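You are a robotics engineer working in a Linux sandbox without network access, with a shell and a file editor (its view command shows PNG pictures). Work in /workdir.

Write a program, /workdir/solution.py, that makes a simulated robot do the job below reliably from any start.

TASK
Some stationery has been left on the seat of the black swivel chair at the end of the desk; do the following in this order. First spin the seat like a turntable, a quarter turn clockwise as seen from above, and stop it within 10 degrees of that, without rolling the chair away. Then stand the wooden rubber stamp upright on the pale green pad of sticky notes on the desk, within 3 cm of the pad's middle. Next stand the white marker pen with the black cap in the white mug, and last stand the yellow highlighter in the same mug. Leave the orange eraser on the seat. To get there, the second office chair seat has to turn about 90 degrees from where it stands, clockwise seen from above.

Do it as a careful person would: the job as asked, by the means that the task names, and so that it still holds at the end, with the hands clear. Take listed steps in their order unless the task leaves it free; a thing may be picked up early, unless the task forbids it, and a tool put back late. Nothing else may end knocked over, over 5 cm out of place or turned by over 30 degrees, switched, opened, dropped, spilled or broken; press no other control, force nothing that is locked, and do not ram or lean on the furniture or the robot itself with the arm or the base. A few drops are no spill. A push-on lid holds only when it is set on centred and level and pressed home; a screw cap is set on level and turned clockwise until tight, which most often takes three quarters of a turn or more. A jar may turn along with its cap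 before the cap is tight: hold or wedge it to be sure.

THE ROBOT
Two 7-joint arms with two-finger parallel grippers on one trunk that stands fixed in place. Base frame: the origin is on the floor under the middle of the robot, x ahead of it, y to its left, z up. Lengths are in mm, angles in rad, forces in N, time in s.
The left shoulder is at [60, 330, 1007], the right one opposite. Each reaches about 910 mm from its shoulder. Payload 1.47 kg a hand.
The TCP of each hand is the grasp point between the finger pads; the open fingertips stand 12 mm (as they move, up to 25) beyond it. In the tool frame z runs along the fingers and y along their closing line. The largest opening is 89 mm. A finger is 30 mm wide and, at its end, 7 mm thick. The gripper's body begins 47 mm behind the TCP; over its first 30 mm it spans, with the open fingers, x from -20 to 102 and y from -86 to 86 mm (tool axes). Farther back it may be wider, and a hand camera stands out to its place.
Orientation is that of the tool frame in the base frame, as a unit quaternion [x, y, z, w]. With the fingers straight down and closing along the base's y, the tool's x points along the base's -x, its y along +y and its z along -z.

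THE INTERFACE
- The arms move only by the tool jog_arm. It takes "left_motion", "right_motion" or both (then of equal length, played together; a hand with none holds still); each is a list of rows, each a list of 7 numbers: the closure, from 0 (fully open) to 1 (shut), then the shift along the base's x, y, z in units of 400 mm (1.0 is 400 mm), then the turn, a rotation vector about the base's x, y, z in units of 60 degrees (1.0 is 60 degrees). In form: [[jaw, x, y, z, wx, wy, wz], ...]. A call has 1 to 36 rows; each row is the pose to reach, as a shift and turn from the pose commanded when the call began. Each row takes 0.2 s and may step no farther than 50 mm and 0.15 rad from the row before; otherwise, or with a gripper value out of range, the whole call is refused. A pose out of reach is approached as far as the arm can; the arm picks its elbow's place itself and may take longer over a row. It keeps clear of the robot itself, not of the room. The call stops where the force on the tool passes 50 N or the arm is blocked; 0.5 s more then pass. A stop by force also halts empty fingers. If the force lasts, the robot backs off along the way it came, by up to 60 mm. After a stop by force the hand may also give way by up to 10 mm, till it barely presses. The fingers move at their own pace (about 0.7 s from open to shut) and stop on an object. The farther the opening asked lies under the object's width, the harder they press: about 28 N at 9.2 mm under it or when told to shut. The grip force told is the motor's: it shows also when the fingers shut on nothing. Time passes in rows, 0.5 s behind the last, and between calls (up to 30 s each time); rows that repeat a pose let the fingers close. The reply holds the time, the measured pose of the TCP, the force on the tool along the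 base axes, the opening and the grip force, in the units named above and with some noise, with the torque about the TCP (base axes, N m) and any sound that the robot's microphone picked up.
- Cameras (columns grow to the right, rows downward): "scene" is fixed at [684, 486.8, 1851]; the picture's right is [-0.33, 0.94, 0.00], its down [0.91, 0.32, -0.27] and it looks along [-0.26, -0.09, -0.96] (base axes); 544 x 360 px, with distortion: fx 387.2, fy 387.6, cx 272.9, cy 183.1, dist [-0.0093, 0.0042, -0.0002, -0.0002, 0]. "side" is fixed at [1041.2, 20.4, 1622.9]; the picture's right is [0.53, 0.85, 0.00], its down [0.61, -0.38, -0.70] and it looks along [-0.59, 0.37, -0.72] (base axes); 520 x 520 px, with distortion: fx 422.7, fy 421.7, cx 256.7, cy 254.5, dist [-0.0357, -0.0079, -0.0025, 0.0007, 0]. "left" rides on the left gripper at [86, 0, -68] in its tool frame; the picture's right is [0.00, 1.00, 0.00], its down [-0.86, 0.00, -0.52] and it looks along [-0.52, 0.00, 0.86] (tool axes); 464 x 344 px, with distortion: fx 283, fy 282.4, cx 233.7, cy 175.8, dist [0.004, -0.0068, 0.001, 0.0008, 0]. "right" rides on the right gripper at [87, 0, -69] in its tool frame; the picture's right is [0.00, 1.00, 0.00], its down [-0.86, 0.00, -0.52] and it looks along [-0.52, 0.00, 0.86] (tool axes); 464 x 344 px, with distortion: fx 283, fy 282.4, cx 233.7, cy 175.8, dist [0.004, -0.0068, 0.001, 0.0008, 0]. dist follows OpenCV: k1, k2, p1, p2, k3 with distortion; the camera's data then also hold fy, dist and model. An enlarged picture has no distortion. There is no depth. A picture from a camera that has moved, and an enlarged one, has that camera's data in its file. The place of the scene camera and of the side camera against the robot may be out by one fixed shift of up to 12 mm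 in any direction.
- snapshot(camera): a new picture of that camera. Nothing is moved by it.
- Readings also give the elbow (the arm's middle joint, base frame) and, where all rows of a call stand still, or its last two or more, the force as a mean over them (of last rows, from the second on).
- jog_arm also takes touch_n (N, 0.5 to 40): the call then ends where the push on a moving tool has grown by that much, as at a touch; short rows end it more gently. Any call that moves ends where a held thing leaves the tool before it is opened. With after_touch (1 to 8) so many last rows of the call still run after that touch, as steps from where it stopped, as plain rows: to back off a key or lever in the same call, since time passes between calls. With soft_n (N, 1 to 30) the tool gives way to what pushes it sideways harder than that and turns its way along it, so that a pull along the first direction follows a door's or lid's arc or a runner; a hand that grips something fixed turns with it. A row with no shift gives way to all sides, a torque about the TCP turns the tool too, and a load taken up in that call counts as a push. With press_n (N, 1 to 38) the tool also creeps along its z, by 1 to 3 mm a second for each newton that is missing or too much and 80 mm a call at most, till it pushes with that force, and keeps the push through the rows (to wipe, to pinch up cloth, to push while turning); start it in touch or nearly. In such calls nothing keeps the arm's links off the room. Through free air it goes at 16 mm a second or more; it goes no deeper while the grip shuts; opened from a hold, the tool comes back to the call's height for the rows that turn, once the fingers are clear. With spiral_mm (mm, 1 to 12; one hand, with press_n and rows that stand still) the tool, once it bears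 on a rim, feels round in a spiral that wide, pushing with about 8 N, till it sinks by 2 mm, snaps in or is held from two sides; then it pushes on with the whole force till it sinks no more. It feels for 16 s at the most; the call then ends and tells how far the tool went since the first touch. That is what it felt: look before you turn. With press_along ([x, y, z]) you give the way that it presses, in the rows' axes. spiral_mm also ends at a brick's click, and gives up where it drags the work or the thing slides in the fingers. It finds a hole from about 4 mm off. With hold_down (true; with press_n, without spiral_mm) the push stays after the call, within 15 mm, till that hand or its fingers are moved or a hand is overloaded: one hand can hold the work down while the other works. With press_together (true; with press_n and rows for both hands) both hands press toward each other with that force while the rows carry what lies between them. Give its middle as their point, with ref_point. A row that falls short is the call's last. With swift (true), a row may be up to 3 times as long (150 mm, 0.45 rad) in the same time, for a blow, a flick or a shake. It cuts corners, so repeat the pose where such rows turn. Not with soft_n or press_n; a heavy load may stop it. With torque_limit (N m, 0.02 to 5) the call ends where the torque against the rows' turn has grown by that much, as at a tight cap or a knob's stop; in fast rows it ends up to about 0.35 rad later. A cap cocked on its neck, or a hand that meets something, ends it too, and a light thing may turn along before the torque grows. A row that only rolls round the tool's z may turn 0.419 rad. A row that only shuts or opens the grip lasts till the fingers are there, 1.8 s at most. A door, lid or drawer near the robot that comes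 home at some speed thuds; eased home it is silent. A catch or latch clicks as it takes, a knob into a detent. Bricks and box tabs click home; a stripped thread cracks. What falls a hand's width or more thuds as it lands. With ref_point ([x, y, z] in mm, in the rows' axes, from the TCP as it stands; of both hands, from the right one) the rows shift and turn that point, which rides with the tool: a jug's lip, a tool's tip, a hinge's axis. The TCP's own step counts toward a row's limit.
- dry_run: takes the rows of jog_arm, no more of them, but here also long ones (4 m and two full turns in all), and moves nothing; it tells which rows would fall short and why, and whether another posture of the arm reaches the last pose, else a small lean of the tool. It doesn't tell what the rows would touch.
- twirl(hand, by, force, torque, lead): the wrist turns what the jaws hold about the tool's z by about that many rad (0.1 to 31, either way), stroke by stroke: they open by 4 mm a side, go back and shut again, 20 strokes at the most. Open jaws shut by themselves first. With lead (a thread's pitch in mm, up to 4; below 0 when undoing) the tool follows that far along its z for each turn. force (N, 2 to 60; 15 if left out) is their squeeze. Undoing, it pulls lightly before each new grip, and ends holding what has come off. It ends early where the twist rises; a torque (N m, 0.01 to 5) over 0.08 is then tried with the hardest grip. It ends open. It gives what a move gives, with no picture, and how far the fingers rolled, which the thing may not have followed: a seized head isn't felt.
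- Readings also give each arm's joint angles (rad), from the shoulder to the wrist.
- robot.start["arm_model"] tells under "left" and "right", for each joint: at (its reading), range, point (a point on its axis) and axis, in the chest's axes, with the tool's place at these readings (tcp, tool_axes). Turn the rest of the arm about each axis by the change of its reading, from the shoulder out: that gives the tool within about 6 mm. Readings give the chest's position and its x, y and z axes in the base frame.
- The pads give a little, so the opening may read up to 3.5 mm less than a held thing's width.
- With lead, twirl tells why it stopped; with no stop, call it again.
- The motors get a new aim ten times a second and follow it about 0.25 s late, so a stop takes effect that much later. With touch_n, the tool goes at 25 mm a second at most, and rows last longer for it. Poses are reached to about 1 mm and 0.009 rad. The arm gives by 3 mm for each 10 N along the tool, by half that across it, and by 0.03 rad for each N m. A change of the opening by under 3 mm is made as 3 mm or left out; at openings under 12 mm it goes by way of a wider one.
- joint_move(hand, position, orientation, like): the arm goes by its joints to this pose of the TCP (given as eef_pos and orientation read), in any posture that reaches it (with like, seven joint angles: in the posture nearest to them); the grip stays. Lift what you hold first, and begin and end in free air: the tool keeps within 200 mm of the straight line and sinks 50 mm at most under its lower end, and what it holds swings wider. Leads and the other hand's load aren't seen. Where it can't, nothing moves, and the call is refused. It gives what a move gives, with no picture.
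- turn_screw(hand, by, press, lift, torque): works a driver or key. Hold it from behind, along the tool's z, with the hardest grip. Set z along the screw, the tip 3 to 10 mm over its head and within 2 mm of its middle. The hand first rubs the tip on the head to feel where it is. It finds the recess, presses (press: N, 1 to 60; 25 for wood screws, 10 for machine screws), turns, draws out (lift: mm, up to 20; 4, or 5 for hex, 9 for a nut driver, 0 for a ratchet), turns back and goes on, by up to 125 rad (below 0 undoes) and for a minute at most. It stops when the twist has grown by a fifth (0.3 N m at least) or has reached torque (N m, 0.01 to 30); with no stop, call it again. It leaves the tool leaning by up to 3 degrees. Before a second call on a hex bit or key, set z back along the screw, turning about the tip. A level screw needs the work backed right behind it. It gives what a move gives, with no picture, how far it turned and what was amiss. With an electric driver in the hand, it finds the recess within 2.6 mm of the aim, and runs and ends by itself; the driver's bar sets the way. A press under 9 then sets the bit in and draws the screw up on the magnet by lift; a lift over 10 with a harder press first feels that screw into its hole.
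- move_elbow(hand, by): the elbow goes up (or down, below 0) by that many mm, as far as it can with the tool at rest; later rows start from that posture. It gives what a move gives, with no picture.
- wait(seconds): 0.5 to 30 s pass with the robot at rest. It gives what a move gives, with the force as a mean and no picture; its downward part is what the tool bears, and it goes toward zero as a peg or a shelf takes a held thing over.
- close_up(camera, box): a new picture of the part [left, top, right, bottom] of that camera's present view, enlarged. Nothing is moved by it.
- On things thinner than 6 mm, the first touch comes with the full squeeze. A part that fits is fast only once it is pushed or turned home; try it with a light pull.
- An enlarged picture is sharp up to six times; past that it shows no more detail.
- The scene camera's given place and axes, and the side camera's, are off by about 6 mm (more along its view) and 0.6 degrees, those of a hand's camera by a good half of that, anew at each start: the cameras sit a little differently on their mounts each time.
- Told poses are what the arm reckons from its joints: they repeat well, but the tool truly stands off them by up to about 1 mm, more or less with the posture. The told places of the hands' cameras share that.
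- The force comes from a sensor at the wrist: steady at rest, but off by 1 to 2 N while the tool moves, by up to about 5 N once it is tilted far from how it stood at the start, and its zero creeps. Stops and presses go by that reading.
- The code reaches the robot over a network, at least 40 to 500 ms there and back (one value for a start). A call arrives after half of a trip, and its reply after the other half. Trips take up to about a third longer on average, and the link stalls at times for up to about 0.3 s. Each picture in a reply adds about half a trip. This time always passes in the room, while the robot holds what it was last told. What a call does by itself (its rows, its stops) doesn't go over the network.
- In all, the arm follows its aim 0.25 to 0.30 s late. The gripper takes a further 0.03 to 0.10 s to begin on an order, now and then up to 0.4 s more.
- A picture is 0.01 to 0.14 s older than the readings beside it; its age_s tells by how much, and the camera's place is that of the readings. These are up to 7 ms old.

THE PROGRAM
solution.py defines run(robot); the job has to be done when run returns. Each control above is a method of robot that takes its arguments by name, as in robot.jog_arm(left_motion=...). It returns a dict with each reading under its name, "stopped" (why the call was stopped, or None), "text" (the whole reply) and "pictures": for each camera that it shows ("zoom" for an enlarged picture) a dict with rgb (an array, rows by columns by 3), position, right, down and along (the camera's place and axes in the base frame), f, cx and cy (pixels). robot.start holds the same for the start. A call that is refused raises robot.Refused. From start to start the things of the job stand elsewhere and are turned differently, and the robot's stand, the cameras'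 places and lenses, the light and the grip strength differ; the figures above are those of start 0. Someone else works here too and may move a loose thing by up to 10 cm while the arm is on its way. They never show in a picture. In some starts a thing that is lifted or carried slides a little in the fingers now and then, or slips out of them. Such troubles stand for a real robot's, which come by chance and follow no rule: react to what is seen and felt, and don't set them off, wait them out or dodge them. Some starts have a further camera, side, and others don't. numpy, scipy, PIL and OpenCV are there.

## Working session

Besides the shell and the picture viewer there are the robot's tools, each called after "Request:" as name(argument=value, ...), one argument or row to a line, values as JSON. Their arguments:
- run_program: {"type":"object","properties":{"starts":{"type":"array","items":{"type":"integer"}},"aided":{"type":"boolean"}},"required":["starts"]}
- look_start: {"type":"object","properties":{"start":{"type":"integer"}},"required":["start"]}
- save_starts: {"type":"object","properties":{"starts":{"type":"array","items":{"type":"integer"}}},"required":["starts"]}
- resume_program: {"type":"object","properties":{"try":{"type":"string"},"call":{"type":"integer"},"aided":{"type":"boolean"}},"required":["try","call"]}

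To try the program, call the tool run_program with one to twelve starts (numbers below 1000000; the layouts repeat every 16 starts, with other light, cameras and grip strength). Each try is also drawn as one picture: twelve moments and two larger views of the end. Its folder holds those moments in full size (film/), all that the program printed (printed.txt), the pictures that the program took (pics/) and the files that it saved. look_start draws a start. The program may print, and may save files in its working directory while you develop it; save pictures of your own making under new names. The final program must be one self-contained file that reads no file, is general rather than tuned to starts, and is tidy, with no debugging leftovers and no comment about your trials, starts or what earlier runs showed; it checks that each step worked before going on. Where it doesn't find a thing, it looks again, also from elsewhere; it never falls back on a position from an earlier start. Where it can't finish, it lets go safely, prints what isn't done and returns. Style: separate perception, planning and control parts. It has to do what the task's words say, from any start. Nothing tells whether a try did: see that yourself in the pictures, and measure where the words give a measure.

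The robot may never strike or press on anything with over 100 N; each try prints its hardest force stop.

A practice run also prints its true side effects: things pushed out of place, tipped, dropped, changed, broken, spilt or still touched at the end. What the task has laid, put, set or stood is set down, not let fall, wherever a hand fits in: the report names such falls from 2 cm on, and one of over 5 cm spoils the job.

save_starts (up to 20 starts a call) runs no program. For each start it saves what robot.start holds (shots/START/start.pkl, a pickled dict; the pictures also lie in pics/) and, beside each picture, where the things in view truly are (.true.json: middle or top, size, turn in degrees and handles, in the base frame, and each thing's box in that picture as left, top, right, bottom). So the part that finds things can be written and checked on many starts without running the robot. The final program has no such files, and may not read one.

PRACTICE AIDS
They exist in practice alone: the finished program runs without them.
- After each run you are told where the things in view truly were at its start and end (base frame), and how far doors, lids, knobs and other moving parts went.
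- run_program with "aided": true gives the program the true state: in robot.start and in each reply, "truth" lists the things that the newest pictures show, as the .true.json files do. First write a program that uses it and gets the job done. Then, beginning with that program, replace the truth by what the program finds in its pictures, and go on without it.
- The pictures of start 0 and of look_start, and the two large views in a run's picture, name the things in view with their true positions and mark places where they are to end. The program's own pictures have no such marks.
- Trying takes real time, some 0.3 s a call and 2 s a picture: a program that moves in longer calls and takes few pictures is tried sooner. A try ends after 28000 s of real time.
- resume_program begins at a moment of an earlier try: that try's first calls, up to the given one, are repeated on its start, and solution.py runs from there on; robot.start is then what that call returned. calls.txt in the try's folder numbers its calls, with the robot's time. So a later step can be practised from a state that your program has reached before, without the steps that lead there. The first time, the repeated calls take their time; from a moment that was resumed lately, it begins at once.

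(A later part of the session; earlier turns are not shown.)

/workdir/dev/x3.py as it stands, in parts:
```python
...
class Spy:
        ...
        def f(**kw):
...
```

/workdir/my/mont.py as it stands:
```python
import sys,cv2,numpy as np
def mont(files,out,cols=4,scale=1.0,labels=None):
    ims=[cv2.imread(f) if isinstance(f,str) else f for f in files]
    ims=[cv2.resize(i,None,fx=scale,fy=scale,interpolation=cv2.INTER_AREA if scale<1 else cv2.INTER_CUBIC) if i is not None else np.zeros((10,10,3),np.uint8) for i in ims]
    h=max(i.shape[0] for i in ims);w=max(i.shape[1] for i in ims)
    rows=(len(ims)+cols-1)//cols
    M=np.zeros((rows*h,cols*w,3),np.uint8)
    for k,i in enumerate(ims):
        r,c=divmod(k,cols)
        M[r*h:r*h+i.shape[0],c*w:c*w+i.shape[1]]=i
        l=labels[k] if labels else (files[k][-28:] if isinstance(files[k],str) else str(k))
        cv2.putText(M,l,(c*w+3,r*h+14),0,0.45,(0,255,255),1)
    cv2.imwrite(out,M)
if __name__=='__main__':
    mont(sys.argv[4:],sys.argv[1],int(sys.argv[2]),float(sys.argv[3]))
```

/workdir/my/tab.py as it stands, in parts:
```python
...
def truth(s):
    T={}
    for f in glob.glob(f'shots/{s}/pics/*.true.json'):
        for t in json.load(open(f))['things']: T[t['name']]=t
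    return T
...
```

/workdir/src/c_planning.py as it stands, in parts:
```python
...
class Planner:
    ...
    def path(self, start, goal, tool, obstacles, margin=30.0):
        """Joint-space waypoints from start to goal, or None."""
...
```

Request:
run_program(
  starts=[0,4],
  aided=true,
)

```text
start 0: the program ran to its end; ended at 169 s after 137 calls; force stops 0; side effects: none; picture: runs/006_start0/film.png
truly, at the start (base frame, mm): second office chair seat middle [500.0, 550.0, 591.0], turned to 90.0 degrees (shut 0.0, open 90.0); rubber stamp middle [663.0, 439.0, 505.0], turned -90.0 degrees; sticky notes middle [463.0, 28.0, 755.0], turned 25.0 degrees; marker pen middle [356.0, 414.0, 475.0], turned -136.0 degrees; mug middle [626.0, 23.0, 797.0], turned -27.0 degrees; highlighter middle [375.0, 262.0, 474.0], turned -118.0 degrees
truly, at the end (base frame, mm): second office chair seat middle [600.0, 450.0, 591.0], turned to 0.3 degrees (shut 0.0, open 90.0); rubber stamp middle [469.0, 30.0, 799.0], turned -85.0 degrees; sticky notes middle [463.0, 28.0, 755.0], turned 25.0 degrees; marker pen middle [625.0, 18.0, 824.0], turned 140.0 degrees; mug middle [626.0, 23.0, 797.0], turned -27.0 degrees; highlighter middle [631.0, 35.0, 817.0], turned 138.0 degrees; green bin ring middle [775.0, -204.0, 938.0], turned -90.0 degrees; red bin middle [775.0, -204.0, 849.0], turned -90.0 degrees; pink star cap middle [978.0, -84.0, 994.0], turned -90.0 degrees; cupcake lid middle [977.0, -84.0, 870.0], turned -90.0 degrees; wafer wrapper middle [470.0, -393.0, 756.0], turned -39.0 degrees
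truly, parts that move: second office chair seat turns from 0 (shut) to 90 (open) degrees: 90 at the start, 0.3 to 90 on the way, 0.3 at the end
.0, 799.0], 'size': [62.0, 32.0, 78.0], 'yaw': -85.0, 'tilt': 0, 'foot_top_z': [760.0, 838.0]} [ 6.  2. 39.] seat 0.3
marker pen slant 80 Grasp(flipped=True, slant=80, closing=0.0, roll=0.0) moved 0.0
   touched False grip 16.8 [ 1.  -0.6 -0.4] [ 0. -0. -0.]
    gripped n 82 open 16.8 off [-0.6 -1.9 -0.4] {'centre': [465.0, 595.0, 475.0], 'size': [135.0, 20.0, 18.0], 'yaw': 135.0, 'tilt': 1, 'foot_top_z': [466.0, 484.0]}
    lifted n 84 open 16.8 off [-0.9 -1.4 -0. ] {'centre': [470.0, 588.0, 595.0], 'size': [135.0, 20.0, 18.0], 'yaw': 134.0, 'tilt': 3, 'foot_top_z': [582.0, 607.0]}
    over n 91 open 16.8 off [ 0.4 -1.7  0.4] {'centre': [623.0, 30.0, 950.0], 'size': [135.0, 20.0, 18.0], 'yaw': 169.0, 'tilt': 82, 'foot_top_z': [881.0, 1018.0]}
    low n 93 open 16.8 off [-0.1 -2.2  0.6] {'centre': [622.0, 31.0, 893.0], 'size': [135.0, 20.0, 18.0], 'yaw': 166.0, 'tilt': 82, 'foot_top_z': [825.0, 961.0]}
   target off [0. 0. 0.]
    down n 95 open 16.8 off [ 0.4 -1.5  0.6] {'centre': [623.0, 30.0, 825.0], 'size': [135.0, 20.0, 18.0], 'yaw': 167.0, 'tilt': 82, 'foot_top_z': [757.0, 893.0]}
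   touch True [0.3 0.1 0.5] [-1.  -1.1  0.3]
   placed {'centre': [630.0, 28.0, 824.0], 'size': [135.0, 20.0, 18.0], 'yaw': 165.0, 'tilt': 75, 'foot_top_z': [756.0, 892.0]} [20.9 -3.6 66. ] seat 0.3
highlighter slant 80 Grasp(flipped=True, slant=80, closing=0.0, roll=0.0) moved 0.0
   touched False grip 15.6 [-0.5  0.5  0.5] [-0.  -0.1  0.5]
    gripped n 120 open 15.6 off [ 1.3 -1.4  0.8] {'centre': [312.0, 575.0, 474.0], 'size': [122.0, 17.0, 17.0], 'yaw': 153.0, 'tilt': 1, 'foot_top_z': [466.0, 483.0]}
    lifted n 122 open 15.6 off [ 1.3 -1.   0.5] {'centre': [322.0, 569.0, 593.0], 'size': [122.0, 17.0, 17.0], 'yaw': 153.0, 'tilt': 1, 'foot_top_z': [584.0, 602.0]}
    over n 128 open 15.6 off [ 3.  -0.8  4.2] {'centre': [625.0, 45.0, 944.0], 'size': [122.0, 17.0, 17.0], 'yaw': 167.0, 'tilt': 82, 'foot_top_z': [882.0, 1005.0]}
    low n 130 open 15.6 off [ 2.6 -0.7  4.6] {'centre': [625.0, 46.0, 889.0], 'size': [122.0, 17.0, 17.0], 'yaw': 170.0, 'tilt': 82, 'foot_top_z': [827.0, 951.0]}
   target off [0. 0. 0.]
    down n 132 open 15.6 off [ 2.  -0.7  4.7] {'centre': [626.0, 45.0, 818.0], 'size': [122.0, 17.0, 17.0], 'yaw': 168.0, 'tilt': 82, 'foot_top_z': [757.0, 880.0]}
   touch True [ 0.7 -0.3 -0.1] [-0.9 -0.7  0.8]
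   placed {'centre': [631.0, 35.0, 817.0], 'size': [122.0, 17.0, 17.0], 'yaw': 138.0, 'tilt': 75, 'foot_top_z': [756.0, 879.0]} [21.9  3.4 59. ] seat 0.3

start 4: the program ran to its end; ended at 180 s after 149 calls; force stops 0; side effects: none; picture: runs/006_start4/film.png
truly, at the start (base frame, mm): second office chair seat middle [500.0, 500.0, 591.0], turned to 90.0 degrees (shut 0.0, open 90.0); rubber stamp middle [441.0, 278.0, 505.0], turned -90.0 degrees; sticky notes middle [364.0, -304.0, 755.0], turned 5.0 degrees; marker pen middle [618.0, 438.0, 475.0], turned -17.0 degrees; mug middle [602.0, -219.0, 797.0], turned 79.0 degrees; highlighter middle [524.0, 254.0, 474.0], turned 64.0 degrees
truly, at the end (base frame, mm): second office chair seat middle [600.0, 400.0, 591.0], turned to 0.3 degrees (shut 0.0, open 90.0); rubber stamp middle [365.0, -303.0, 799.0], turned -134.0 degrees; sticky notes middle [364.0, -304.0, 755.0], turned 5.0 degrees; marker pen middle [610.0, -252.0, 824.0], turned 124.0 degrees; mug middle [602.0, -219.0, 797.0], turned 79.0 degrees; highlighter middle [623.0, -239.0, 818.0], turned -74.0 degrees; green bin ring middle [775.0, -254.0, 938.0], turned -90.0 degrees; red bin middle [775.0, -254.0, 849.0], turned -90.0 degrees; wafer wrapper middle [470.0, -443.0, 756.0], turned -39.0 degrees; pink star cap middle [978.0, -134.0, 994.0], turned -90.0 degrees; cupcake lid middle [977.0, -134.0, 870.0], turned -90.0 degrees; cupcake bottle middle [978.0, -134.0, 835.0], turned -90.0 degrees; toffee wrapper middle [574.0, -733.0, 757.0], turned -110.0 degrees
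truly, parts that move: second office chair seat turns from 0 (shut) to 90 (open) degrees: 90 at the start, 0.3 to 90 on the way, 0.3 at the end
 32.0, 78.0], 'yaw': -134.0, 'tilt': 0, 'foot_top_z': [760.0, 838.0]} [ 1.  1. 39.] seat 0.3
marker pen slant 80 Grasp(flipped=True, slant=80, closing=0.0, roll=0.0) moved 0.0
   touched False grip 16.8 [-0.3  0.1 -0.3] [0.  0.1 0.6]
    gripped n 93 open 16.8 off [-0.9 -2.5 -0.1] {'centre': [536.0, 282.0, 475.0], 'size': [135.0, 20.0, 18.0], 'yaw': -107.0, 'tilt': 1, 'foot_top_z': [466.0, 484.0]}
    lifted n 95 open 16.8 off [-0.9 -1.9 -0.3] {'centre': [539.0, 292.0, 595.0], 'size': [135.0, 20.0, 18.0], 'yaw': -107.0, 'tilt': 1, 'foot_top_z': [586.0, 604.0]}
    over n 101 open 16.8 off [-2.4 -2.3 -0.1] {'centre': [608.0, -245.0, 947.0], 'size': [135.0, 20.0, 18.0], 'yaw': 134.0, 'tilt': 80, 'foot_top_z': [879.0, 1015.0]}
    low n 103 open 16.8 off [-3.1 -1.5 -0.1] {'centre': [608.0, -245.0, 892.0], 'size': [135.0, 20.0, 18.0], 'yaw': 133.0, 'tilt': 80, 'foot_top_z': [824.0, 960.0]}
   target off [0. 0. 0.]
    down n 105 open 16.8 off [-2.5 -1.4 -0.1] {'centre': [608.0, -245.0, 825.0], 'size': [135.0, 20.0, 18.0], 'yaw': 132.0, 'tilt': 80, 'foot_top_z': [757.0, 893.0]}
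   touch True [ 0.2 -0.   3. ] [ 1.3 -0.6  1.7]
   placed {'centre': [613.0, -251.0, 824.0], 'size': [135.0, 20.0, 18.0], 'yaw': 132.0, 'tilt': 73, 'foot_top_z': [756.0, 891.0]} [ 14.6 -13.3  66. ] seat 0.3
highlighter slant 80 Grasp(flipped=False, slant=80, closing=0.0, roll=0.0) moved 0.0
   touched False grip 16.8 [-0.4  0.4 -0.1] [-0.4  0.2  0.4]
    gripped n 131 open 16.8 off [ 0.3 -0.7  0.5] {'centre': [354.0, 376.0, 474.0], 'size': [122.0, 17.0, 17.0], 'yaw': -26.0, 'tilt': 1, 'foot_top_z': [466.0, 483.0]}
    lifted n 133 open 16.8 off [ 1.5 -0.1 -0.1] {'centre': [364.0, 370.0, 594.0], 'size': [122.0, 17.0, 17.0], 'yaw': -26.0, 'tilt': 1, 'foot_top_z': [585.0, 603.0]}
    over n 140 open 16.8 off [ 1.2 -0.5  5.3] {'centre': [619.0, -235.0, 942.0], 'size': [122.0, 17.0, 17.0], 'yaw': -44.0, 'tilt': 85, 'foot_top_z': [880.0, 1003.0]}
    low n 142 open 16.8 off [ 1.  -0.5  4.8] {'centre': [619.0, -235.0, 887.0], 'size': [122.0, 17.0, 17.0], 'yaw': -49.0, 'tilt': 85, 'foot_top_z': [825.0, 948.0]}
   target off [0. 0. 0.]
    down n 144 open 16.8 off [0.4 0.1 5.1] {'centre': [619.0, -235.0, 861.0], 'size': [122.0, 17.0, 17.0], 'yaw': -49.0, 'tilt': 85, 'foot_top_z': [799.0, 922.0]}
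   touch True [ 0.3  0.6 44.6] [ 1.5 -0.2  1.3]
   placed {'centre': [623.0, -239.0, 818.0], 'size': [122.0, 17.0, 17.0], 'yaw': -74.0, 'tilt': 79, 'foot_top_z': [756.0, 880.0]} [24.6 -1.3 60. ] seat 0.3
```

```bash
cd /workdir; cat > my/show.py <<'E'
import sys,json,glob; sys.path.insert(0,'/workdir/my')
from mont import mont
def entries(run):
    out=[]
    for l in open(run+'/truth.jsonl'):
        e=json.loads(l); f=glob.glob(f"{run}/pics/{e['n']:03d}_*.png")
        e['file']=f[0] if f else None; out.append(e)
    return out
if __name__=='__main__':
    E=[e for r in sys.argv[1].split(',') for e in entries(r) if e['tag'] in sys.argv[2].split(',') and e['file']]
    if len(sys.argv)>5: E=eval('E['+sys.argv[5]+']')
    mont([e['file'] for e in E],'/workdir/my/m1.png',int(sys.argv[3]),float(sys.argv[4]),[f"{e['n']} {e['tag']} {e['cam']}" for e in E])
E
ls runs/006_start4/pics | head -30 | tr '\n' ' '; head -c 300 runs/006_start4/truth.jsonl; python3 - <<'E'
import json
print([ (json.loads(l)['n'],json.loads(l)['tag']) for l in open('/workdir/runs/006_start4/truth.jsonl')])
E
ls runs/006_start4/pics/*.png | xargs -n1 basename | tr '\n' ' '
```

```text
000_left.json 000_left.png 000_right.json 000_right.png 000_scene.json 000_scene.png 000_side.json 000_side.png 001_zoom.json 001_zoom.png 002_zoom.json 002_zoom.png 003_zoom.json 003_zoom.png 004_zoom.json 004_zoom.png 009_left.json 009_left.png 025_scene.json 025_scene.png 028_left.json 028_left.png 037_scene.json 037_scene.png 038_scene.json 038_scene.png 043_left.json 043_left.png 044_zoom.json 044_zoom.png {"n": 1, "tag": "chair0", "cam": "scene", "truth": [{"name": "second office chair seat", "centre": [500.0, 500.0, 591.0], "handles": [[500.0, 659.0, 1009.0]], "moves": "turns", "axis": [0.0, 0.0, 1.0], "pivot": [500.0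, 400.0, 360.0], "now": 90.0, "shut_open": [0.0, 90.0]}, {"name": "rubber stamp", "[(1, 'chair0'), (2, 'chair0'), (3, 'chair0'), (4, 'chair0'), (8, 'armrest'), (20, 'chair1'), (23, 'armrest'), (30, 'chair1'), (31, 'any'), (35, 'survey'), (36, 'survey'), (42, 'target'), (43, 'target'), (47, 'hover'), (48, 'hover'), (50, 'near'), (54, 'gripped'), (56, 'lifted'), (61, 'over'), (62, 'over'), (63, 'over'), (65, 'low'), (67, 'down'), (71, 'placed'), (72, 'placed'), (73, 'any'), (77, 'survey'), (78, 'survey'), (80, 'target'), (81, 'target'), (86, 'hover'), (87, 'hover'), (89, 'near'), (93, 'gripped'), (95, 'lifted'), (99, 'over'), (100, 'over'), (101, 'over'), (103, 'low'), (105, 'down'), (109, 'placed'), (110, 'placed'), (111, 'any'), (116, 'survey'), (117, 'survey'), (119, 'target'), (120, 'target'), (124, 'hover'), (125, 'hover'), (127, 'near'), (131, 'gripped'), (133, 'lifted'), (138, 'over'), (139, 'over'), (140, 'over'), (142, 'low'), (144, 'down'), (148, 'placed'), (149, 'placed')]
000_left.png 000_right.png 000_scene.png 000_side.png 001_zoom.png 002_zoom.png 003_zoom.png 004_zoom.png 009_left.png 025_scene.png 028_left.png 037_scene.png 038_scene.png 043_left.png 044_zoom.png 051_right.png 052_zoom.png 057_left.png 058_zoom.png 060_left.png 065_left.png 068_left.png 074_left.png 075_right.png 076_zoom.png 078_right.png 081_right.png 086_left.png 087_zoom.png 088_scene.png 093_left.png 094_zoom.png 096_right.png 097_zoom.png 103_left.png 104_zoom.png 107_left.png 111_left.png 114_left.png 119_left.png 120_right.png 121_zoom.png 123_right.png 126_right.png 130_left.png 131_zoom.png 132_scene.png 137_left.png 138_zoom.png 141_right.png 142_zoom.png 146_left.png 147_zoom.png 150_left.png 154_left.png 156_left.png 162_left.png 163_right.png 164_zoom.png 166_right.png 169_right.png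 173_left.png 174_zoom.png 
```

```bash
cd /workdir; ls; ls src dev my runs; cat src/a_common.py src/b_perception.py
```

```text
dev
my
pics
runs
shots
solution.py
src
start0
dev:
base.py
rect.py
t1.py
t2.py
t3.py
t4.py
t5.py
t6.py
x1.py
x2.py
x3.py

my:
m1.png
m2.png
m3.png
mont.py
show.py
tab.py

runs:
002_start0
003_start0
004_start0
005_start0
005_start2
005_start4
006_start0
006_start4

src:
a_common.py
b_perception.py
c_planning.py
d_control.py
"""Spin the chair's seat a quarter turn, then move the stamp to the pad and the pens to the mug.

Parts: shapes and geometry, perception, planning, control, and the job itself.
Lengths are in mm, angles in rad, forces in N, all in the robot's base frame.
"""
import itertools
from dataclasses import dataclass, field

import cv2
import numpy as np
from scipy.optimize import minimize
from scipy.spatial import cKDTree
from scipy.spatial.transform import Rotation

# ======================================================================================
# Shapes and geometry
# ======================================================================================

UP = np.array([0.0, 0.0, 1.0])
EAST, NORTH = np.array([1.0, 0.0, 0.0]), np.array([0.0, 1.0, 0.0])
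DEG = np.pi / 180

# The chair in its own frame: origin on the floor under the swivel, y toward the backrest.
SEAT_TOP, SEAT_OUTLINE_Z = 466.0, 445.0
SEAT_HALF_WIDTH, SEAT_FRONT, SEAT_REAR = 230.0, -230.0, 203.0
ARMREST_IN, ARMREST_OUT, ARMREST_FRONT, ARMREST_REAR = 250.0, 312.0, -128.0, 96.0
ARMREST_TOP, ARMREST_UNDER = 667.0, 638.0
BACK_HALF_WIDTH, BACK_THICKNESS = 216.0, 58.0
BACK_FOOT, BACK_HEAD = np.array([0.0, 234.0, 560.0]), np.array([0.0, 268.0, 1010.0])

DESK_TOP = 750.0
PAD_SIDE, PAD_TOP = 76.0, DESK_TOP + 10.0
MUG_RADIUS, MUG_BORE, MUG_HANDLE_REACH = 39.0, 35.0, 78.0
MUG_FLOOR, MUG_RIM = DESK_TOP + 8.0, DESK_TOP + 95.0

STAMP, MARKER, HIGHLIGHTER = "rubber stamp", "marker pen", "highlighter"
LENGTH = {STAMP: 78.0, MARKER: 135.0, HIGHLIGHTER: 122.0}
RADIUS = {STAMP: 16.0, MARKER: 9.0, HIGHLIGHTER: 8.5}
STAMP_BLOCK = np.array([62.0, 28.0, 20.0])
STAMP_KNOB_Z = LENGTH[STAMP] - RADIUS[STAMP]

FULL_OPENING = 89.0


class Trouble(Exception):
    """A step could not be carried out as planned."""


def unit(v):
    v = np.asarray(v, float)
    return v / np.maximum(np.linalg.norm(v, axis=-1, keepdims=True), 1e-9)


def turn(axis, angle):
    return Rotation.from_rotvec(unit(axis) * angle).as_matrix()


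def heading(angle):
    return np.array([np.cos(angle), np.sin(angle), 0.0])


def azimuth(v):
    return float(np.arctan2(v[1], v[0]))


def wrap(angle):
    return (angle + np.pi) % (2 * np.pi) - np.pi


def at_height(p, z):
    return np.array([p[0], p[1], z], float)


def frame(z, x_hint):
    """Axes whose z is given and whose x lies as near x_hint as it can."""
    z = unit(z)
    x = unit(x_hint - np.dot(x_hint, z) * z)
    return np.column_stack([x, np.cross(z, x), z])


@dataclass
class Pose:
    p: np.ndarray
    R: np.ndarray = field(default_factory=lambda: np.eye(3))

    def __matmul__(self, other):
        return Pose(self.p + self.R @ other.p, self.R @ other.R)

    def inverse(self):
        return Pose(-self.R.T @ self.p, self.R.T)

    def apply(self, points):
        return np.asarray(points, float) @ self.R.T + self.p

    def shifted(self, by):
        return Pose(self.p + by, self.R)

    def turned(self, axis, angle, about):
        R = turn(axis, angle)
        return Pose(about + R @ (self.p - about), R @ self.R)

    def angle_to(self, other):
        return float(Rotation.from_matrix(other.R @ self.R.T).magnitude())

    def toward(self, other, share):
        twist = Rotation.from_matrix(other.R @ self.R.T).as_rotvec()
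        return Pose(self.p + share * (other.p - self.p),
                    Rotation.from_rotvec(share * twist).as_matrix() @ self.R)


def chair_pose(x, y, yaw):
    return Pose(np.array([x, y, 0.0]), turn(UP, yaw))


def yaw_of(pose):
    return azimuth(pose.R[:, 0])


@dataclass
class Thing:
    """A pen or the stamp. Its frame has the origin at its foot and z toward its cap or knob."""
    name: str
    pose: Pose
    support: float = SEAT_TOP

    @property
    def axis(self):
        return self.pose.R[:, 2]

    @property
    def middle(self):
        return self.pose.p + self.axis * LENGTH[self.name] / 2

    @property
    def upright(self):
        return self.axis[2] > np.cos(15 * DEG)

    def balls(self):
        """Rows of x, y, z, radius that cover it."""
        if self.name == STAMP:
            local = [[x, 0, 11, 15] for x in (-19, 0, 19)] + [[0, 0, 34, 11], [0, 0, STAMP_KNOB_Z, 16]]
        else:
            radius = RADIUS[self.name]
            local = [[0, 0, z, radius] for z in np.linspace(6, LENGTH[self.name] - 6, 12)]
        local = np.array(local, float)
        return np.column_stack([self.pose.apply(local[:, :3]), local[:, 3]])


# ======================================================================================
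# Perception
# ======================================================================================

class View:
    """A picture, freed of distortion, with its camera."""

    def __init__(self, picture):
        self.place = np.array(picture["position"], float)
        self.axes = np.array([picture["right"], picture["down"], picture["along"]], float)
        self.focal = np.array([picture["f"], picture.get("fy", picture["f"])], float)
        self.centre = np.array([picture["cx"], picture["cy"]], float)
        self.rgb = np.ascontiguousarray(picture["rgb"], np.uint8)
        if picture.get("dist") is not None and np.any(picture["dist"]):
            K = np.array([[self.focal[0], 0, self.centre[0]], [0, self.focal[1], self.centre[1]], [0, 0, 1]])
            self.rgb = cv2.undistort(self.rgb, K, np.array(picture["dist"], float))
        self.size = np.array(self.rgb.shape[1::-1])

    def project(self, points):
        local = (np.asarray(points, float) - self.place) @ self.axes.T
        return local[..., :2] / np.maximum(local[..., 2:], 1.0) * self.focal + self.centre

    def on_plane(self, pixels, z):
        flat = (np.asarray(pixels, float) - self.centre) / self.focal
        rays = np.concatenate([flat, np.ones(flat.shape[:-1] + (1,))], -1) @ self.axes
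        return self.place + rays * (z - self.place[2]) / np.minimum(rays[..., 2:], -1e-3)

    def shows(self, points, border=0):
        pixels = self.project(points)
        return np.all((pixels >= border) & (pixels <= self.size - 1 - border), -1)
```

```bash
cd /workdir; cat src/c_planning.py
```

```text
# ======================================================================================
# Planning
# ======================================================================================

CAMERA_IN_TOOL = Pose(np.array([86.0, 0.0, -68.0]), turn(NORTH, -31 * DEG))


def fingertip(opening):
    """How far the fingertips stand beyond the TCP; their linkage draws them back as they open."""
    return np.sqrt(55.0 ** 2 - (opening / 2 - 9) ** 2) - 29.8


def finger_balls(opening):
    half, tip = opening / 2, fingertip(opening)
    one = [[x, half + 3.5, tip - z, 4] for x in (-12, -4, 4, 12) for z in (4, 18, 34)]
    one += [[0, half + 8, tip - z, 8] for z in (15, 28, 42)]
    return np.array(one + [[x, -y, z, r] for x, y, z, r in one], float)


def hand_balls(opening):
    half, tip = opening / 2, fingertip(opening)
    side = [[0, half + 17, tip - 55, 14], [0, half + 33, tip - 73, 16], [0, 32, -68, 25],
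            [0, 22, -100, 34], [0, 17, -130, 39], [0, 42, -165, 15]]
    middle = [[0, 0, -68, 25], [0, 0, -165, 43], [0, 0, -205, 46], [0, 0, -245, 48], [-42, 0, -92, 20],
              [-42, 0, -110, 20], [92, 0, -83, 24], [66, 0, -107, 11], [50, 0, -117, 11]]
    return np.array(middle + side + [[x, -y, z, r] for x, y, z, r in side], float)


def tool_balls(opening, load=None):
    return np.concatenate([finger_balls(opening), hand_balls(opening)] + ([load.balls()] if load else []))


class Kinematics:
    """Forward and inverse kinematics of one arm, for many postures at a time."""

    def __init__(self, start, side):
        model = start["arm_model"][side]
        chest = Pose(np.array(start["chest position"], float), np.array(start["chest axes"], float).T)
        self.reference = np.array(model["at"])
        self.limits = np.array(model["range"])
        self.points = chest.apply(model["point"])
        self.axes = unit(np.array(model["axis"]) @ chest.R.T)
        self.tool = chest @ Pose(np.array(model["tcp"]),
                                 Rotation.from_matrix(np.array(model["tool_axes"]).T).as_matrix())
        self.shoulder = self.points[0]
        self.skews = np.array([np.cross(np.eye(3), axis) for axis in self.axes])

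    def forward(self, q):
        """TCP places, tool axes, joint points and joint axes."""
        change = np.atleast_2d(q) - self.reference
        count = len(change)
        R, shift = np.tile(np.eye(3), (count, 1, 1)), np.zeros((count, 3))
        points, axes = np.empty((count, 7, 3)), np.empty((count, 7, 3))
        for j, skew in enumerate(self.skews):
            points[:, j], axes[:, j] = R @ self.points[j] + shift, R @ self.axes[j]
            angle = change[:, j, None, None]
            R = R @ (np.eye(3) + np.sin(angle) * skew + (1 - np.cos(angle)) * (skew @ skew))
            shift = points[:, j] - R @ self.points[j]
        return R @ self.tool.p + shift, R @ self.tool.R, points, axes

    def pose(self, q):
        p, R, _, _ = self.forward(q)
        return Pose(p[0], R[0])

    def solve(self, p, R, q, steps, ease=0):
        """Damped least squares from q; the first `ease` steps also untwist the arm."""
        q = np.array(q, float)
        for step in range(steps + 1):
            p_now, R_now, points, axes = self.forward(q)
            D = R @ R_now.transpose(0, 2, 1)
            sine = np.stack([D[:, 2, 1] - D[:, 1, 2], D[:, 0, 2] - D[:, 2, 0], D[:, 1, 0] - D[:, 0, 1]], 1) / 2
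            angle = np.arctan2(np.linalg.norm(sine, axis=1), (np.trace(D, axis1=1, axis2=2) - 1) / 2)
            error = np.concatenate([(p - p_now) / 300, unit(sine) * angle[:, None]], 1)
            if step == steps:
                return q, np.abs(error).max(1) < 3e-3
            Jt = np.concatenate([np.cross(axes, p_now[:, None] - points) / 300, axes], 2)
            J = Jt.transpose(0, 2, 1)
            drift = -q * [0, 0, 0.06, 0, 0.06, 0, 0.03] * (step < ease)
            rest = error[..., None] - J @ drift[..., None]
            move = drift + (Jt @ np.linalg.solve(J @ Jt + 1e-3 * np.eye(6), rest))[..., 0]
            move *= np.minimum(1, 0.5 / (np.abs(move).max(1, keepdims=True) + 1e-9))
            q = np.clip(q + move, self.limits[:, 0] + 0.12, self.limits[:, 1] - 0.12)

    def postures(self, poses, also=None):
        """Several postures for each pose: (index of the pose, joint angles) of those that reach it."""
        p, R = np.array([pose.p for pose in poses]), np.array([pose.R for pose in poses])
        offset = p - 150 * R[:, :, 2] - self.shoulder
        swing = np.arctan2(offset[:, 1], offset[:, 0]) * self.axes[0, 2]
        seeds = []
        for twist, roll in itertools.product((0.0, -0.9, 0.9), (-1.6, 1.6)):
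            seed = np.tile([0, 0.4, twist, 1.7, 0, 1.0, roll], (len(poses), 1))
            seed[:, 0] = swing - 0.6 * twist
            seeds.append(seed)
        if also is not None:
            seeds.append(np.tile(also, (len(poses), 1)))
        index = np.tile(np.arange(len(poses)), len(seeds))
        q, reached = self.solve(p[index], R[index], np.concatenate(seeds), steps=30, ease=8)
        return index[reached], q[reached]

    def strain(self, q):
        """Cost of awkward postures: near a joint's end, at full stretch, twisted, elbow low."""
        q = np.atleast_2d(q)
        points = self.forward(q)[2]
        spare = np.minimum(q - self.limits[:, 0], self.limits[:, 1] - q)
        stretch = np.linalg.norm(points[:, 4] - self.shoulder, axis=1)
        return (6 * (np.maximum(0, 0.5 - spare) ** 2).sum(1) + (np.maximum(0, stretch - 615) / 25) ** 2
                + 0.12 * (q[:, 2] ** 2 + q[:, 4] ** 2) + np.maximum(0, self.shoulder[2] - points[:, 3, 2]) / 80)

    def balls(self, q, tool):
        """Centres (postures, balls, 3) and radii of the given tool balls and then the arm's links."""
        p, R, points, axes = self.forward(q)
        elbow, wrist = points[:, 3], points[:, 4]
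        forearm = axes[:, 4] * np.sum((elbow - wrist) * axes[:, 4], 1, keepdims=True)
        links = [(wrist + share * forearm, radius) for share, radius in
                 ((0, 70), (0.18, 76), (0.38, 70), (0.58, 58), (0.78, 60), (0.97, 66))]
        links += [(elbow, 80), ((self.shoulder + 2 * points[:, 2]) / 3, 76)]
        centres = np.concatenate([tool[:, :3] @ R.transpose(0, 2, 1) + p[:, None],
                                  np.stack([centre for centre, _ in links], 1)], 1)
        return centres, np.concatenate([tool[:, 3], [radius for _, radius in links]])


class Obstacles:
    """Boxes (pose, half sizes), upright tubes (x, y, inner r, outer r, z0, z1) and balls."""

    def __init__(self, boxes=(), tubes=(), balls=()):
        self.boxes, self.tubes, self.balls = list(boxes), list(tubes), list(balls)

    def __add__(self, other):
        return Obstacles(self.boxes + other.boxes, self.tubes + other.tubes, self.balls + other.balls)

    def distance(self, points):
        best = np.full(points.shape[:-1], 1e4)
        for pose, half in self.boxes:
            best = np.minimum(best, self._signed(np.abs((points - pose.p) @ pose.R) - half))
        for x, y, inner, outer, low, high in self.tubes:
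            r = np.hypot(points[..., 0] - x, points[..., 1] - y)
            beyond = np.stack([np.maximum(inner - r if inner else -r - outer, r - outer),
                               np.maximum(low - points[..., 2], points[..., 2] - high)], -1)
            best = np.minimum(best, self._signed(beyond))
        for group in self.balls:
            if len(group):
                gap, nearest = cKDTree(group[:, :3]).query(points)
                best = np.minimum(best, gap - group[nearest, 3])
        return best

    @staticmethod
    def _signed(beyond):
        return np.linalg.norm(np.maximum(beyond, 0), axis=-1) + np.minimum(beyond.max(-1), 0)


def box(low, high, within=None):
    low, high = np.array(low, float), np.array(high, float)
    pose = Pose((low + high) / 2)
    return (within @ pose if within else pose), np.abs(high - low) / 2


def chair_obstacles(chair, sunk=0.0):
    boxes = [box([-SEAT_HALF_WIDTH, SEAT_FRONT, 0], [SEAT_HALF_WIDTH, SEAT_REAR, SEAT_TOP - sunk], chair),
             box([-40, 225, 380], [40, 300, 600], chair),
             (chair @ Pose((BACK_FOOT + BACK_HEAD) / 2, frame(BACK_HEAD - BACK_FOOT, EAST)),
              np.array([BACK_HALF_WIDTH, BACK_THICKNESS / 2, np.linalg.norm(BACK_HEAD - BACK_FOOT) / 2]))]
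    for sign in (-1, 1):
        boxes += [box([sign * ARMREST_IN, ARMREST_FRONT, ARMREST_UNDER],
                      [sign * ARMREST_OUT, ARMREST_REAR, ARMREST_TOP], chair),
                  box([sign * 265, -20, 380], [sign * 297, 45, ARMREST_UNDER], chair)]
    return Obstacles(boxes)


def mug_obstacles(mug, sunk=0.0):
    return Obstacles(tubes=[(mug[0], mug[1], MUG_BORE, MUG_RADIUS, DESK_TOP, MUG_RIM - sunk),
                            (mug[0], mug[1], MUG_RADIUS, MUG_HANDLE_REACH, DESK_TOP, MUG_RIM - 8 - sunk)])


def trunk_obstacles(shoulders):
    """The robot's mounting plate, pedestal and mast, and the posts that the arms stand on."""
    plate = shoulders[0][2] - 267
    return Obstacles([box([-110, -460, plate - 60], [176, 460, plate])],
                     [(0, 0, 0, 110, 0, plate), (-60, 0, 0, 40, plate, 2000)]
                     + [(x, y, 0, 68, plate, z + 60) for x, y, z in shoulders])


@dataclass
class Approach:
    """A straight way in: from the hover pose, where the arm has the posture q, to the goal."""
    index: int
    goal: Pose
    hover: Pose
    q: np.ndarray
    cost: float


def tightness(gap):
    return (np.maximum(0, 14 - gap) / 5) ** 2


class Planner:
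    """Finds clear postures and paths for one arm among given obstacles."""
    OWN_LINKS = 3  # the balls nearest the shoulder, which may lie beside the arm's own post

    def __init__(self, kinematics, trunk):
        self.kin, self.trunk = kinematics, trunk

    def clearance(self, q, tool, obstacles):
        centres, radii = self.kin.balls(q, tool)
        own = (self.trunk.distance(centres) - radii)[:, :-self.OWN_LINKS]
        return np.minimum((obstacles.distance(centres) - radii).min(1), own.min(1))

    def follow(self, q, lines, tool, obstacles_at):
        """Track lines of poses (one per posture) as jog_arm would.

        Gives, per posture and step: joint angles, clearance (negative where out of reach) and strain.
        """
        track, gaps, strains = [], [], []
        for step in range(len(lines[0])):
            p, R = np.array([line[step].p for line in lines]), np.array([line[step].R for line in lines])
            q, reached = self.kin.solve(p, R, q, steps=5)
            track.append(q)
            gaps.append(np.where(reached, self.clearance(q, tool, obstacles_at(step)), -1e3))
            strains.append(self.kin.strain(q))
        return np.stack(track, 1), np.stack(gaps, 1), np.stack(strains, 1)

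    def approaches(self, goals, backs, tool, obstacles, costs=None):
        """Clear straight approaches to the goals from goal + back, cheapest first."""
        index, q = self.kin.postures(goals)
        clear = self.clearance(q, tool, obstacles) > 2 if len(q) else []
        index, q = index[clear], q[clear]
        if not len(q):
            return []
        lines = [[goals[i].shifted(share * backs[i]) for share in (0, 0.15, 0.4, 0.7, 1)] for i in index]
        track, gaps, strains = self.follow(q, lines, tool, lambda step: obstacles)
        cost = strains.max(1) + tightness(gaps.min(1)) + (0 if costs is None else np.asarray(costs)[index])
        return [Approach(index[k], lines[k][0], lines[k][-1], track[k, -1], cost[k])
                for k in np.argsort(cost) if gaps[k].min() > 2]

    def travel_cost(self, q_from, q_to):
        return 0.12 * np.linalg.norm((q_to - q_from) * [1.5, 1.5, 1.2, 1, 0.8, 0.8, 0.5], axis=-1)

    def path(self, start, goal, tool, obstacles, margin=30.0):
        """Joint-space waypoints from start to goal, or None."""
        ends = self.clearance(np.array([start, goal]), tool, obstacles)
        end_places = self.kin.forward(np.array([start, goal]))[0]

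        def clear(a, b):
            a, b = np.broadcast_arrays(np.atleast_2d(a), np.atleast_2d(b))
            shares = np.linspace(0, 1, int(np.abs(b - a).max() / 0.07) + 3)[1:-1]
            alive = np.arange(len(a))
            for share in np.array_split(np.random.default_rng(0).permutation(shares), min(4, len(shares))):
                q = (a[alive, None] + share[:, None] * (b - a)[alive, None]).reshape(-1, 7)
                away = np.linalg.norm(self.kin.forward(q)[0][:, None] - end_places, axis=2)
                needed = np.minimum(margin, (ends - 3 + 0.15 * away).min(1))
                alive = alive[(self.clearance(q, tool, obstacles) >= needed).reshape(len(alive), -1).all(1)]
                if not len(alive):
                    break
            return np.isin(np.arange(len(a)), alive)

        if clear(start, goal)[0]:
            return [goal]
        rng = np.random.default_rng(1)
        vias = start + rng.uniform(0, 1, (400, 1)) * (goal - start) + rng.normal(0, 0.6, (400, 7)) * rng.uniform(0.2, 1, (400, 1))
        vias = np.clip(vias, self.kin.limits[:, 0] + 0.2, self.kin.limits[:, 1] - 0.2)
        vias = vias[self.clearance(vias, tool, obstacles) > margin + 10]
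        if not len(vias):
            return None
        out, home = self.travel_cost(start, vias), self.travel_cost(vias, goal)
        order = np.argsort(out + home)[:120]
        vias, out, home = vias[order], out[order], home[order]
        from_start, to_goal = clear(start, vias), clear(vias, goal)
        if (from_start & to_goal).any():
            return [vias[from_start & to_goal][0], goal]
        pairs = sorted(itertools.product(np.flatnonzero(from_start), np.flatnonzero(to_goal)),
                       key=lambda ij: out[ij[0]] + self.travel_cost(vias[ij[0]], vias[ij[1]]) + home[ij[1]])[:150]
        if pairs:
            first, second = np.array(pairs).T
            joined = np.flatnonzero(clear(vias[first], vias[second]))
            if len(joined):
                return [vias[first[joined[0]]], vias[second[joined[0]]], goal]
        return None


def plan_turns(planner, chair, angle, surroundings):
    """Grips on the chair to swivel it by the angle: (approach, angle it can make), best first."""
    handles = [(np.array([sign * (ARMREST_IN + ARMREST_OUT) / 2, y, ARMREST_TOP - 11]), EAST, 0.0)
               for sign in (-1, 1) for y in (-105, -60, 0, 45, 75)]
    handles += [(BACK_HEAD + [x, 0, -10], NORTH, 3.0) for x in (-160, -80, 0, 80, 160)]
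    grips, costs = [], []
    for (place, closing, cost), tilt, side in itertools.product(handles, (-35, -25, -12, 0, 12, 25, 35), (-1, 1)):
        grips.append(chair @ Pose(place, turn(closing, tilt * DEG) @ frame(-UP, side * np.cross(closing, UP))))
        costs.append(cost + abs(tilt) / 40)
    tool = tool_balls(FULL_OPENING)
    backs = [-110 * grip.R[:, 2] for grip in grips]
    ways = planner.approaches(grips, backs, tool, chair_obstacles(chair) + surroundings, costs)
    if not ways:
        return []
    angles = np.linspace(0, angle, int(abs(angle) / (9 * DEG)) + 2)

    def sweep(poses, q):
        lines = [[pose.turned(UP, a, chair.p) for a in angles] for pose in poses]
        return planner.follow(q, lines, tool, lambda k: chair_obstacles(chair.turned(UP, angles[k], chair.p)) + surroundings)

    q = np.array([way.q for way in ways])
    _, hover_gaps, _ = sweep([way.hover for way in ways], q)
    _, gaps, strains = sweep([way.goal for way in ways], q)
    steps = np.cumprod((gaps > 9) & (strains < 3), axis=1).astype(bool)
    plans = []
    for k, way in enumerate(ways):
        ends = np.flatnonzero(steps[k] & (hover_gaps[k] > 9))
        if len(ends) and ends[-1] > 0:
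            made = angles[ends[-1]]
            plans.append((way.cost + strains[k, :ends[-1] + 1].max() + (made != angle) * (8 - 4 * made / angle), way, made))
    return [(way, made) for _, way, made in sorted(plans, key=lambda plan: plan[0])]


# A grasp's slant is the angle between the fingers and the thing's way down once it stands:
# 0 is from straight above, 90 from the side with the camera on top, -90 with the camera below.
SLANTS_STANDING = (0, 20, 35, 50, -20, -35, -50)
SLANTS_LYING = (80, 90, 70, 60, 100, -70, -55, -45)
GRIP_FROM_TOP = {STAMP: RADIUS[STAMP], MARKER: 20.0, HIGHLIGHTER: 12.0}
GRASP_OPENING = {STAMP: 58.0, MARKER: 40.0, HIGHLIGHTER: 40.0}
RELEASE_OPENING = {STAMP: 48.0, MARKER: 32.0, HIGHLIGHTER: 32.0}
TIP_GAP = 1.5


def lowest_finger(R, opening):
    """Height of the fingers' lowest point over the TCP."""
    balls = finger_balls(opening)
    return float((balls[:, :3] @ R[2] - balls[:, 3]).min())


@dataclass
class Grasp:
    """How to take a thing: which way round, at what slant, and the fingers' closing line."""
    flipped: bool
    slant: float
    closing: float
    roll: float = 0.0

    def pose(self, thing):
        up = -thing.axis if self.flipped else thing.axis
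        point = thing.middle + up * (LENGTH[thing.name] / 2 - GRIP_FROM_TOP[thing.name])
        if thing.upright:
            up, y = UP, heading(self.closing)
        else:
            y = turn(up, self.roll) @ unit(np.cross(up, UP)) * np.sign(self.slant)
            up, y = turn(UP, self.closing) @ up, turn(UP, self.closing) @ y
        across, slant = np.cross(up, y), self.slant * DEG
        R = np.column_stack([np.sin(slant) * up + np.cos(slant) * across, y, np.sin(slant) * across - np.cos(slant) * up])
        if thing.upright:
            return Pose(point - 5 * R[:, 2], R)
        lowest = min(lowest_finger(R, 2 * RADIUS[thing.name]), lowest_finger(R, GRASP_OPENING[thing.name]))
        depth = (thing.support + TIP_GAP - lowest - point[2]) / -R[2, 2]
        return Pose(point - depth * R[:, 2], R)

    def load(self, thing):
        """The thing in the tool frame once the fingers have centred it."""
        settled = thing.pose if thing.upright else thing.pose.turned(UP, self.closing, self.pose(thing).p)
        return Thing(thing.name, self.pose(thing).inverse() @ settled)


def plan_grasps(planner, thing, obstacles):
    """(grasp, approach) pairs, cheapest first."""
    if thing.upright:
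        grasps = [Grasp(False, slant, closing * DEG) for slant in SLANTS_STANDING for closing in range(0, 360, 20)]
        costs = [abs(grasp.slant - 20) / 50 for grasp in grasps]
    else:
        leans = ((0, 0), (12, 0), (-12, 0), (0, 18), (0, -18), (12, 18), (-12, 18), (12, -18), (-12, -18))
        grasps = [Grasp(flipped, slant, yaw * DEG, roll * DEG) for flipped in (False, True)[:1 + (thing.name != STAMP)]
                  for slant in SLANTS_LYING for roll, yaw in leans]
        costs = [abs(abs(grasp.slant) - 85) / 15 + 2 * (grasp.slant < 0) + 0.2 * grasp.flipped
                 + 12 * abs(grasp.roll) + 8 * abs(grasp.closing) for grasp in grasps]
    goals = [grasp.pose(thing) for grasp in grasps]
    backs = [120 * unit(UP - goal.R[:, 2]) for goal in goals]
    ways = planner.approaches(goals, backs, tool_balls(GRASP_OPENING[thing.name]), obstacles, costs)
    return [(grasps[way.index], way) for way in ways]


def standing_frame(load):
    """In the tool frame: origin at the end that goes down, z up along the thing, x away from the hand."""
    up, foot = load.axis, load.pose.p
    if load.name != STAMP and np.linalg.norm(foot) < np.linalg.norm(foot + up * LENGTH[load.name]):
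        up, foot = -up, foot + up * LENGTH[load.name]
    across = np.cross(up, NORTH)
    return Pose(foot, frame(up, across * (1 if up[0] >= -0.05 else -1)))


def standing_pose(load, spot, bearing, lean):
    """Tool pose that stands the load at the spot, the hand facing the bearing, its top leaning that way."""
    return Pose(spot, turn(UP, bearing) @ turn(NORTH, lean)) @ standing_frame(load).inverse()


def plan_standing(planner, load, spots, lean, rise, obstacles):
    """((bearing, spot), approach) pairs to stand the load down, cheapest first.

    spots(bearing) lists (spot, cost) for a hand that faces that way.
    """
    outward = azimuth(spots(0.0)[0][0] - planner.kin.shoulder)
    choices = [(outward + off * DEG, spot, cost + (off / 45) ** 2)
               for off in (0, -15, 15, -30, 30, -50, 50, -75, 75) for spot, cost in spots(outward + off * DEG)]
    goals = [standing_pose(load, spot, bearing, lean) for bearing, spot, _ in choices]
    ways = planner.approaches(goals, [rise * UP] * len(goals), tool_balls(RELEASE_OPENING[load.name]), obstacles,
                              [cost for _, _, cost in choices])
    return [(choices[way.index][:2], way) for way in ways]


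def plan_views(planner, target, toward, distance, tool, obstacles):
    """Postures whose hand camera has the target in view from about that direction and distance."""
    poses, costs = [], []
    slope, bearing = np.arcsin(unit(toward)[2]), azimuth(toward)
    for swing, tip, scale, roll in itertools.product((0, -25, 25, -55, 55), (0, -18, 18), (1, 1.35, 0.8), (0, 180)):
        along = np.cos(slope + tip * DEG) * heading(bearing + swing * DEG) + np.sin(slope + tip * DEG) * UP
        sideways = np.cross(UP, heading(bearing + swing * DEG))
        R = turn(along, roll * DEG) @ np.column_stack([np.cross(along, sideways), -sideways, along])
        camera = Pose(target - scale * distance * along, R @ turn(NORTH, -5 * DEG))
        poses.append(camera @ CAMERA_IN_TOOL.inverse())
        costs.append((swing / 30) ** 2 + (tip / 18) ** 2 + 12 * (scale - 1) ** 2)
    index, q = planner.kin.postures(poses)
    if not len(q):
        return []
    gap = planner.clearance(q, tool, obstacles)
    cost = np.array(costs)[index] + planner.kin.strain(q) + np.maximum(0, 70 - gap) / 20
    return [Approach(index[k], poses[index[k]], poses[index[k]], q[k], cost[k]) for k in np.argsort(cost) if gap[k] > 35]
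```

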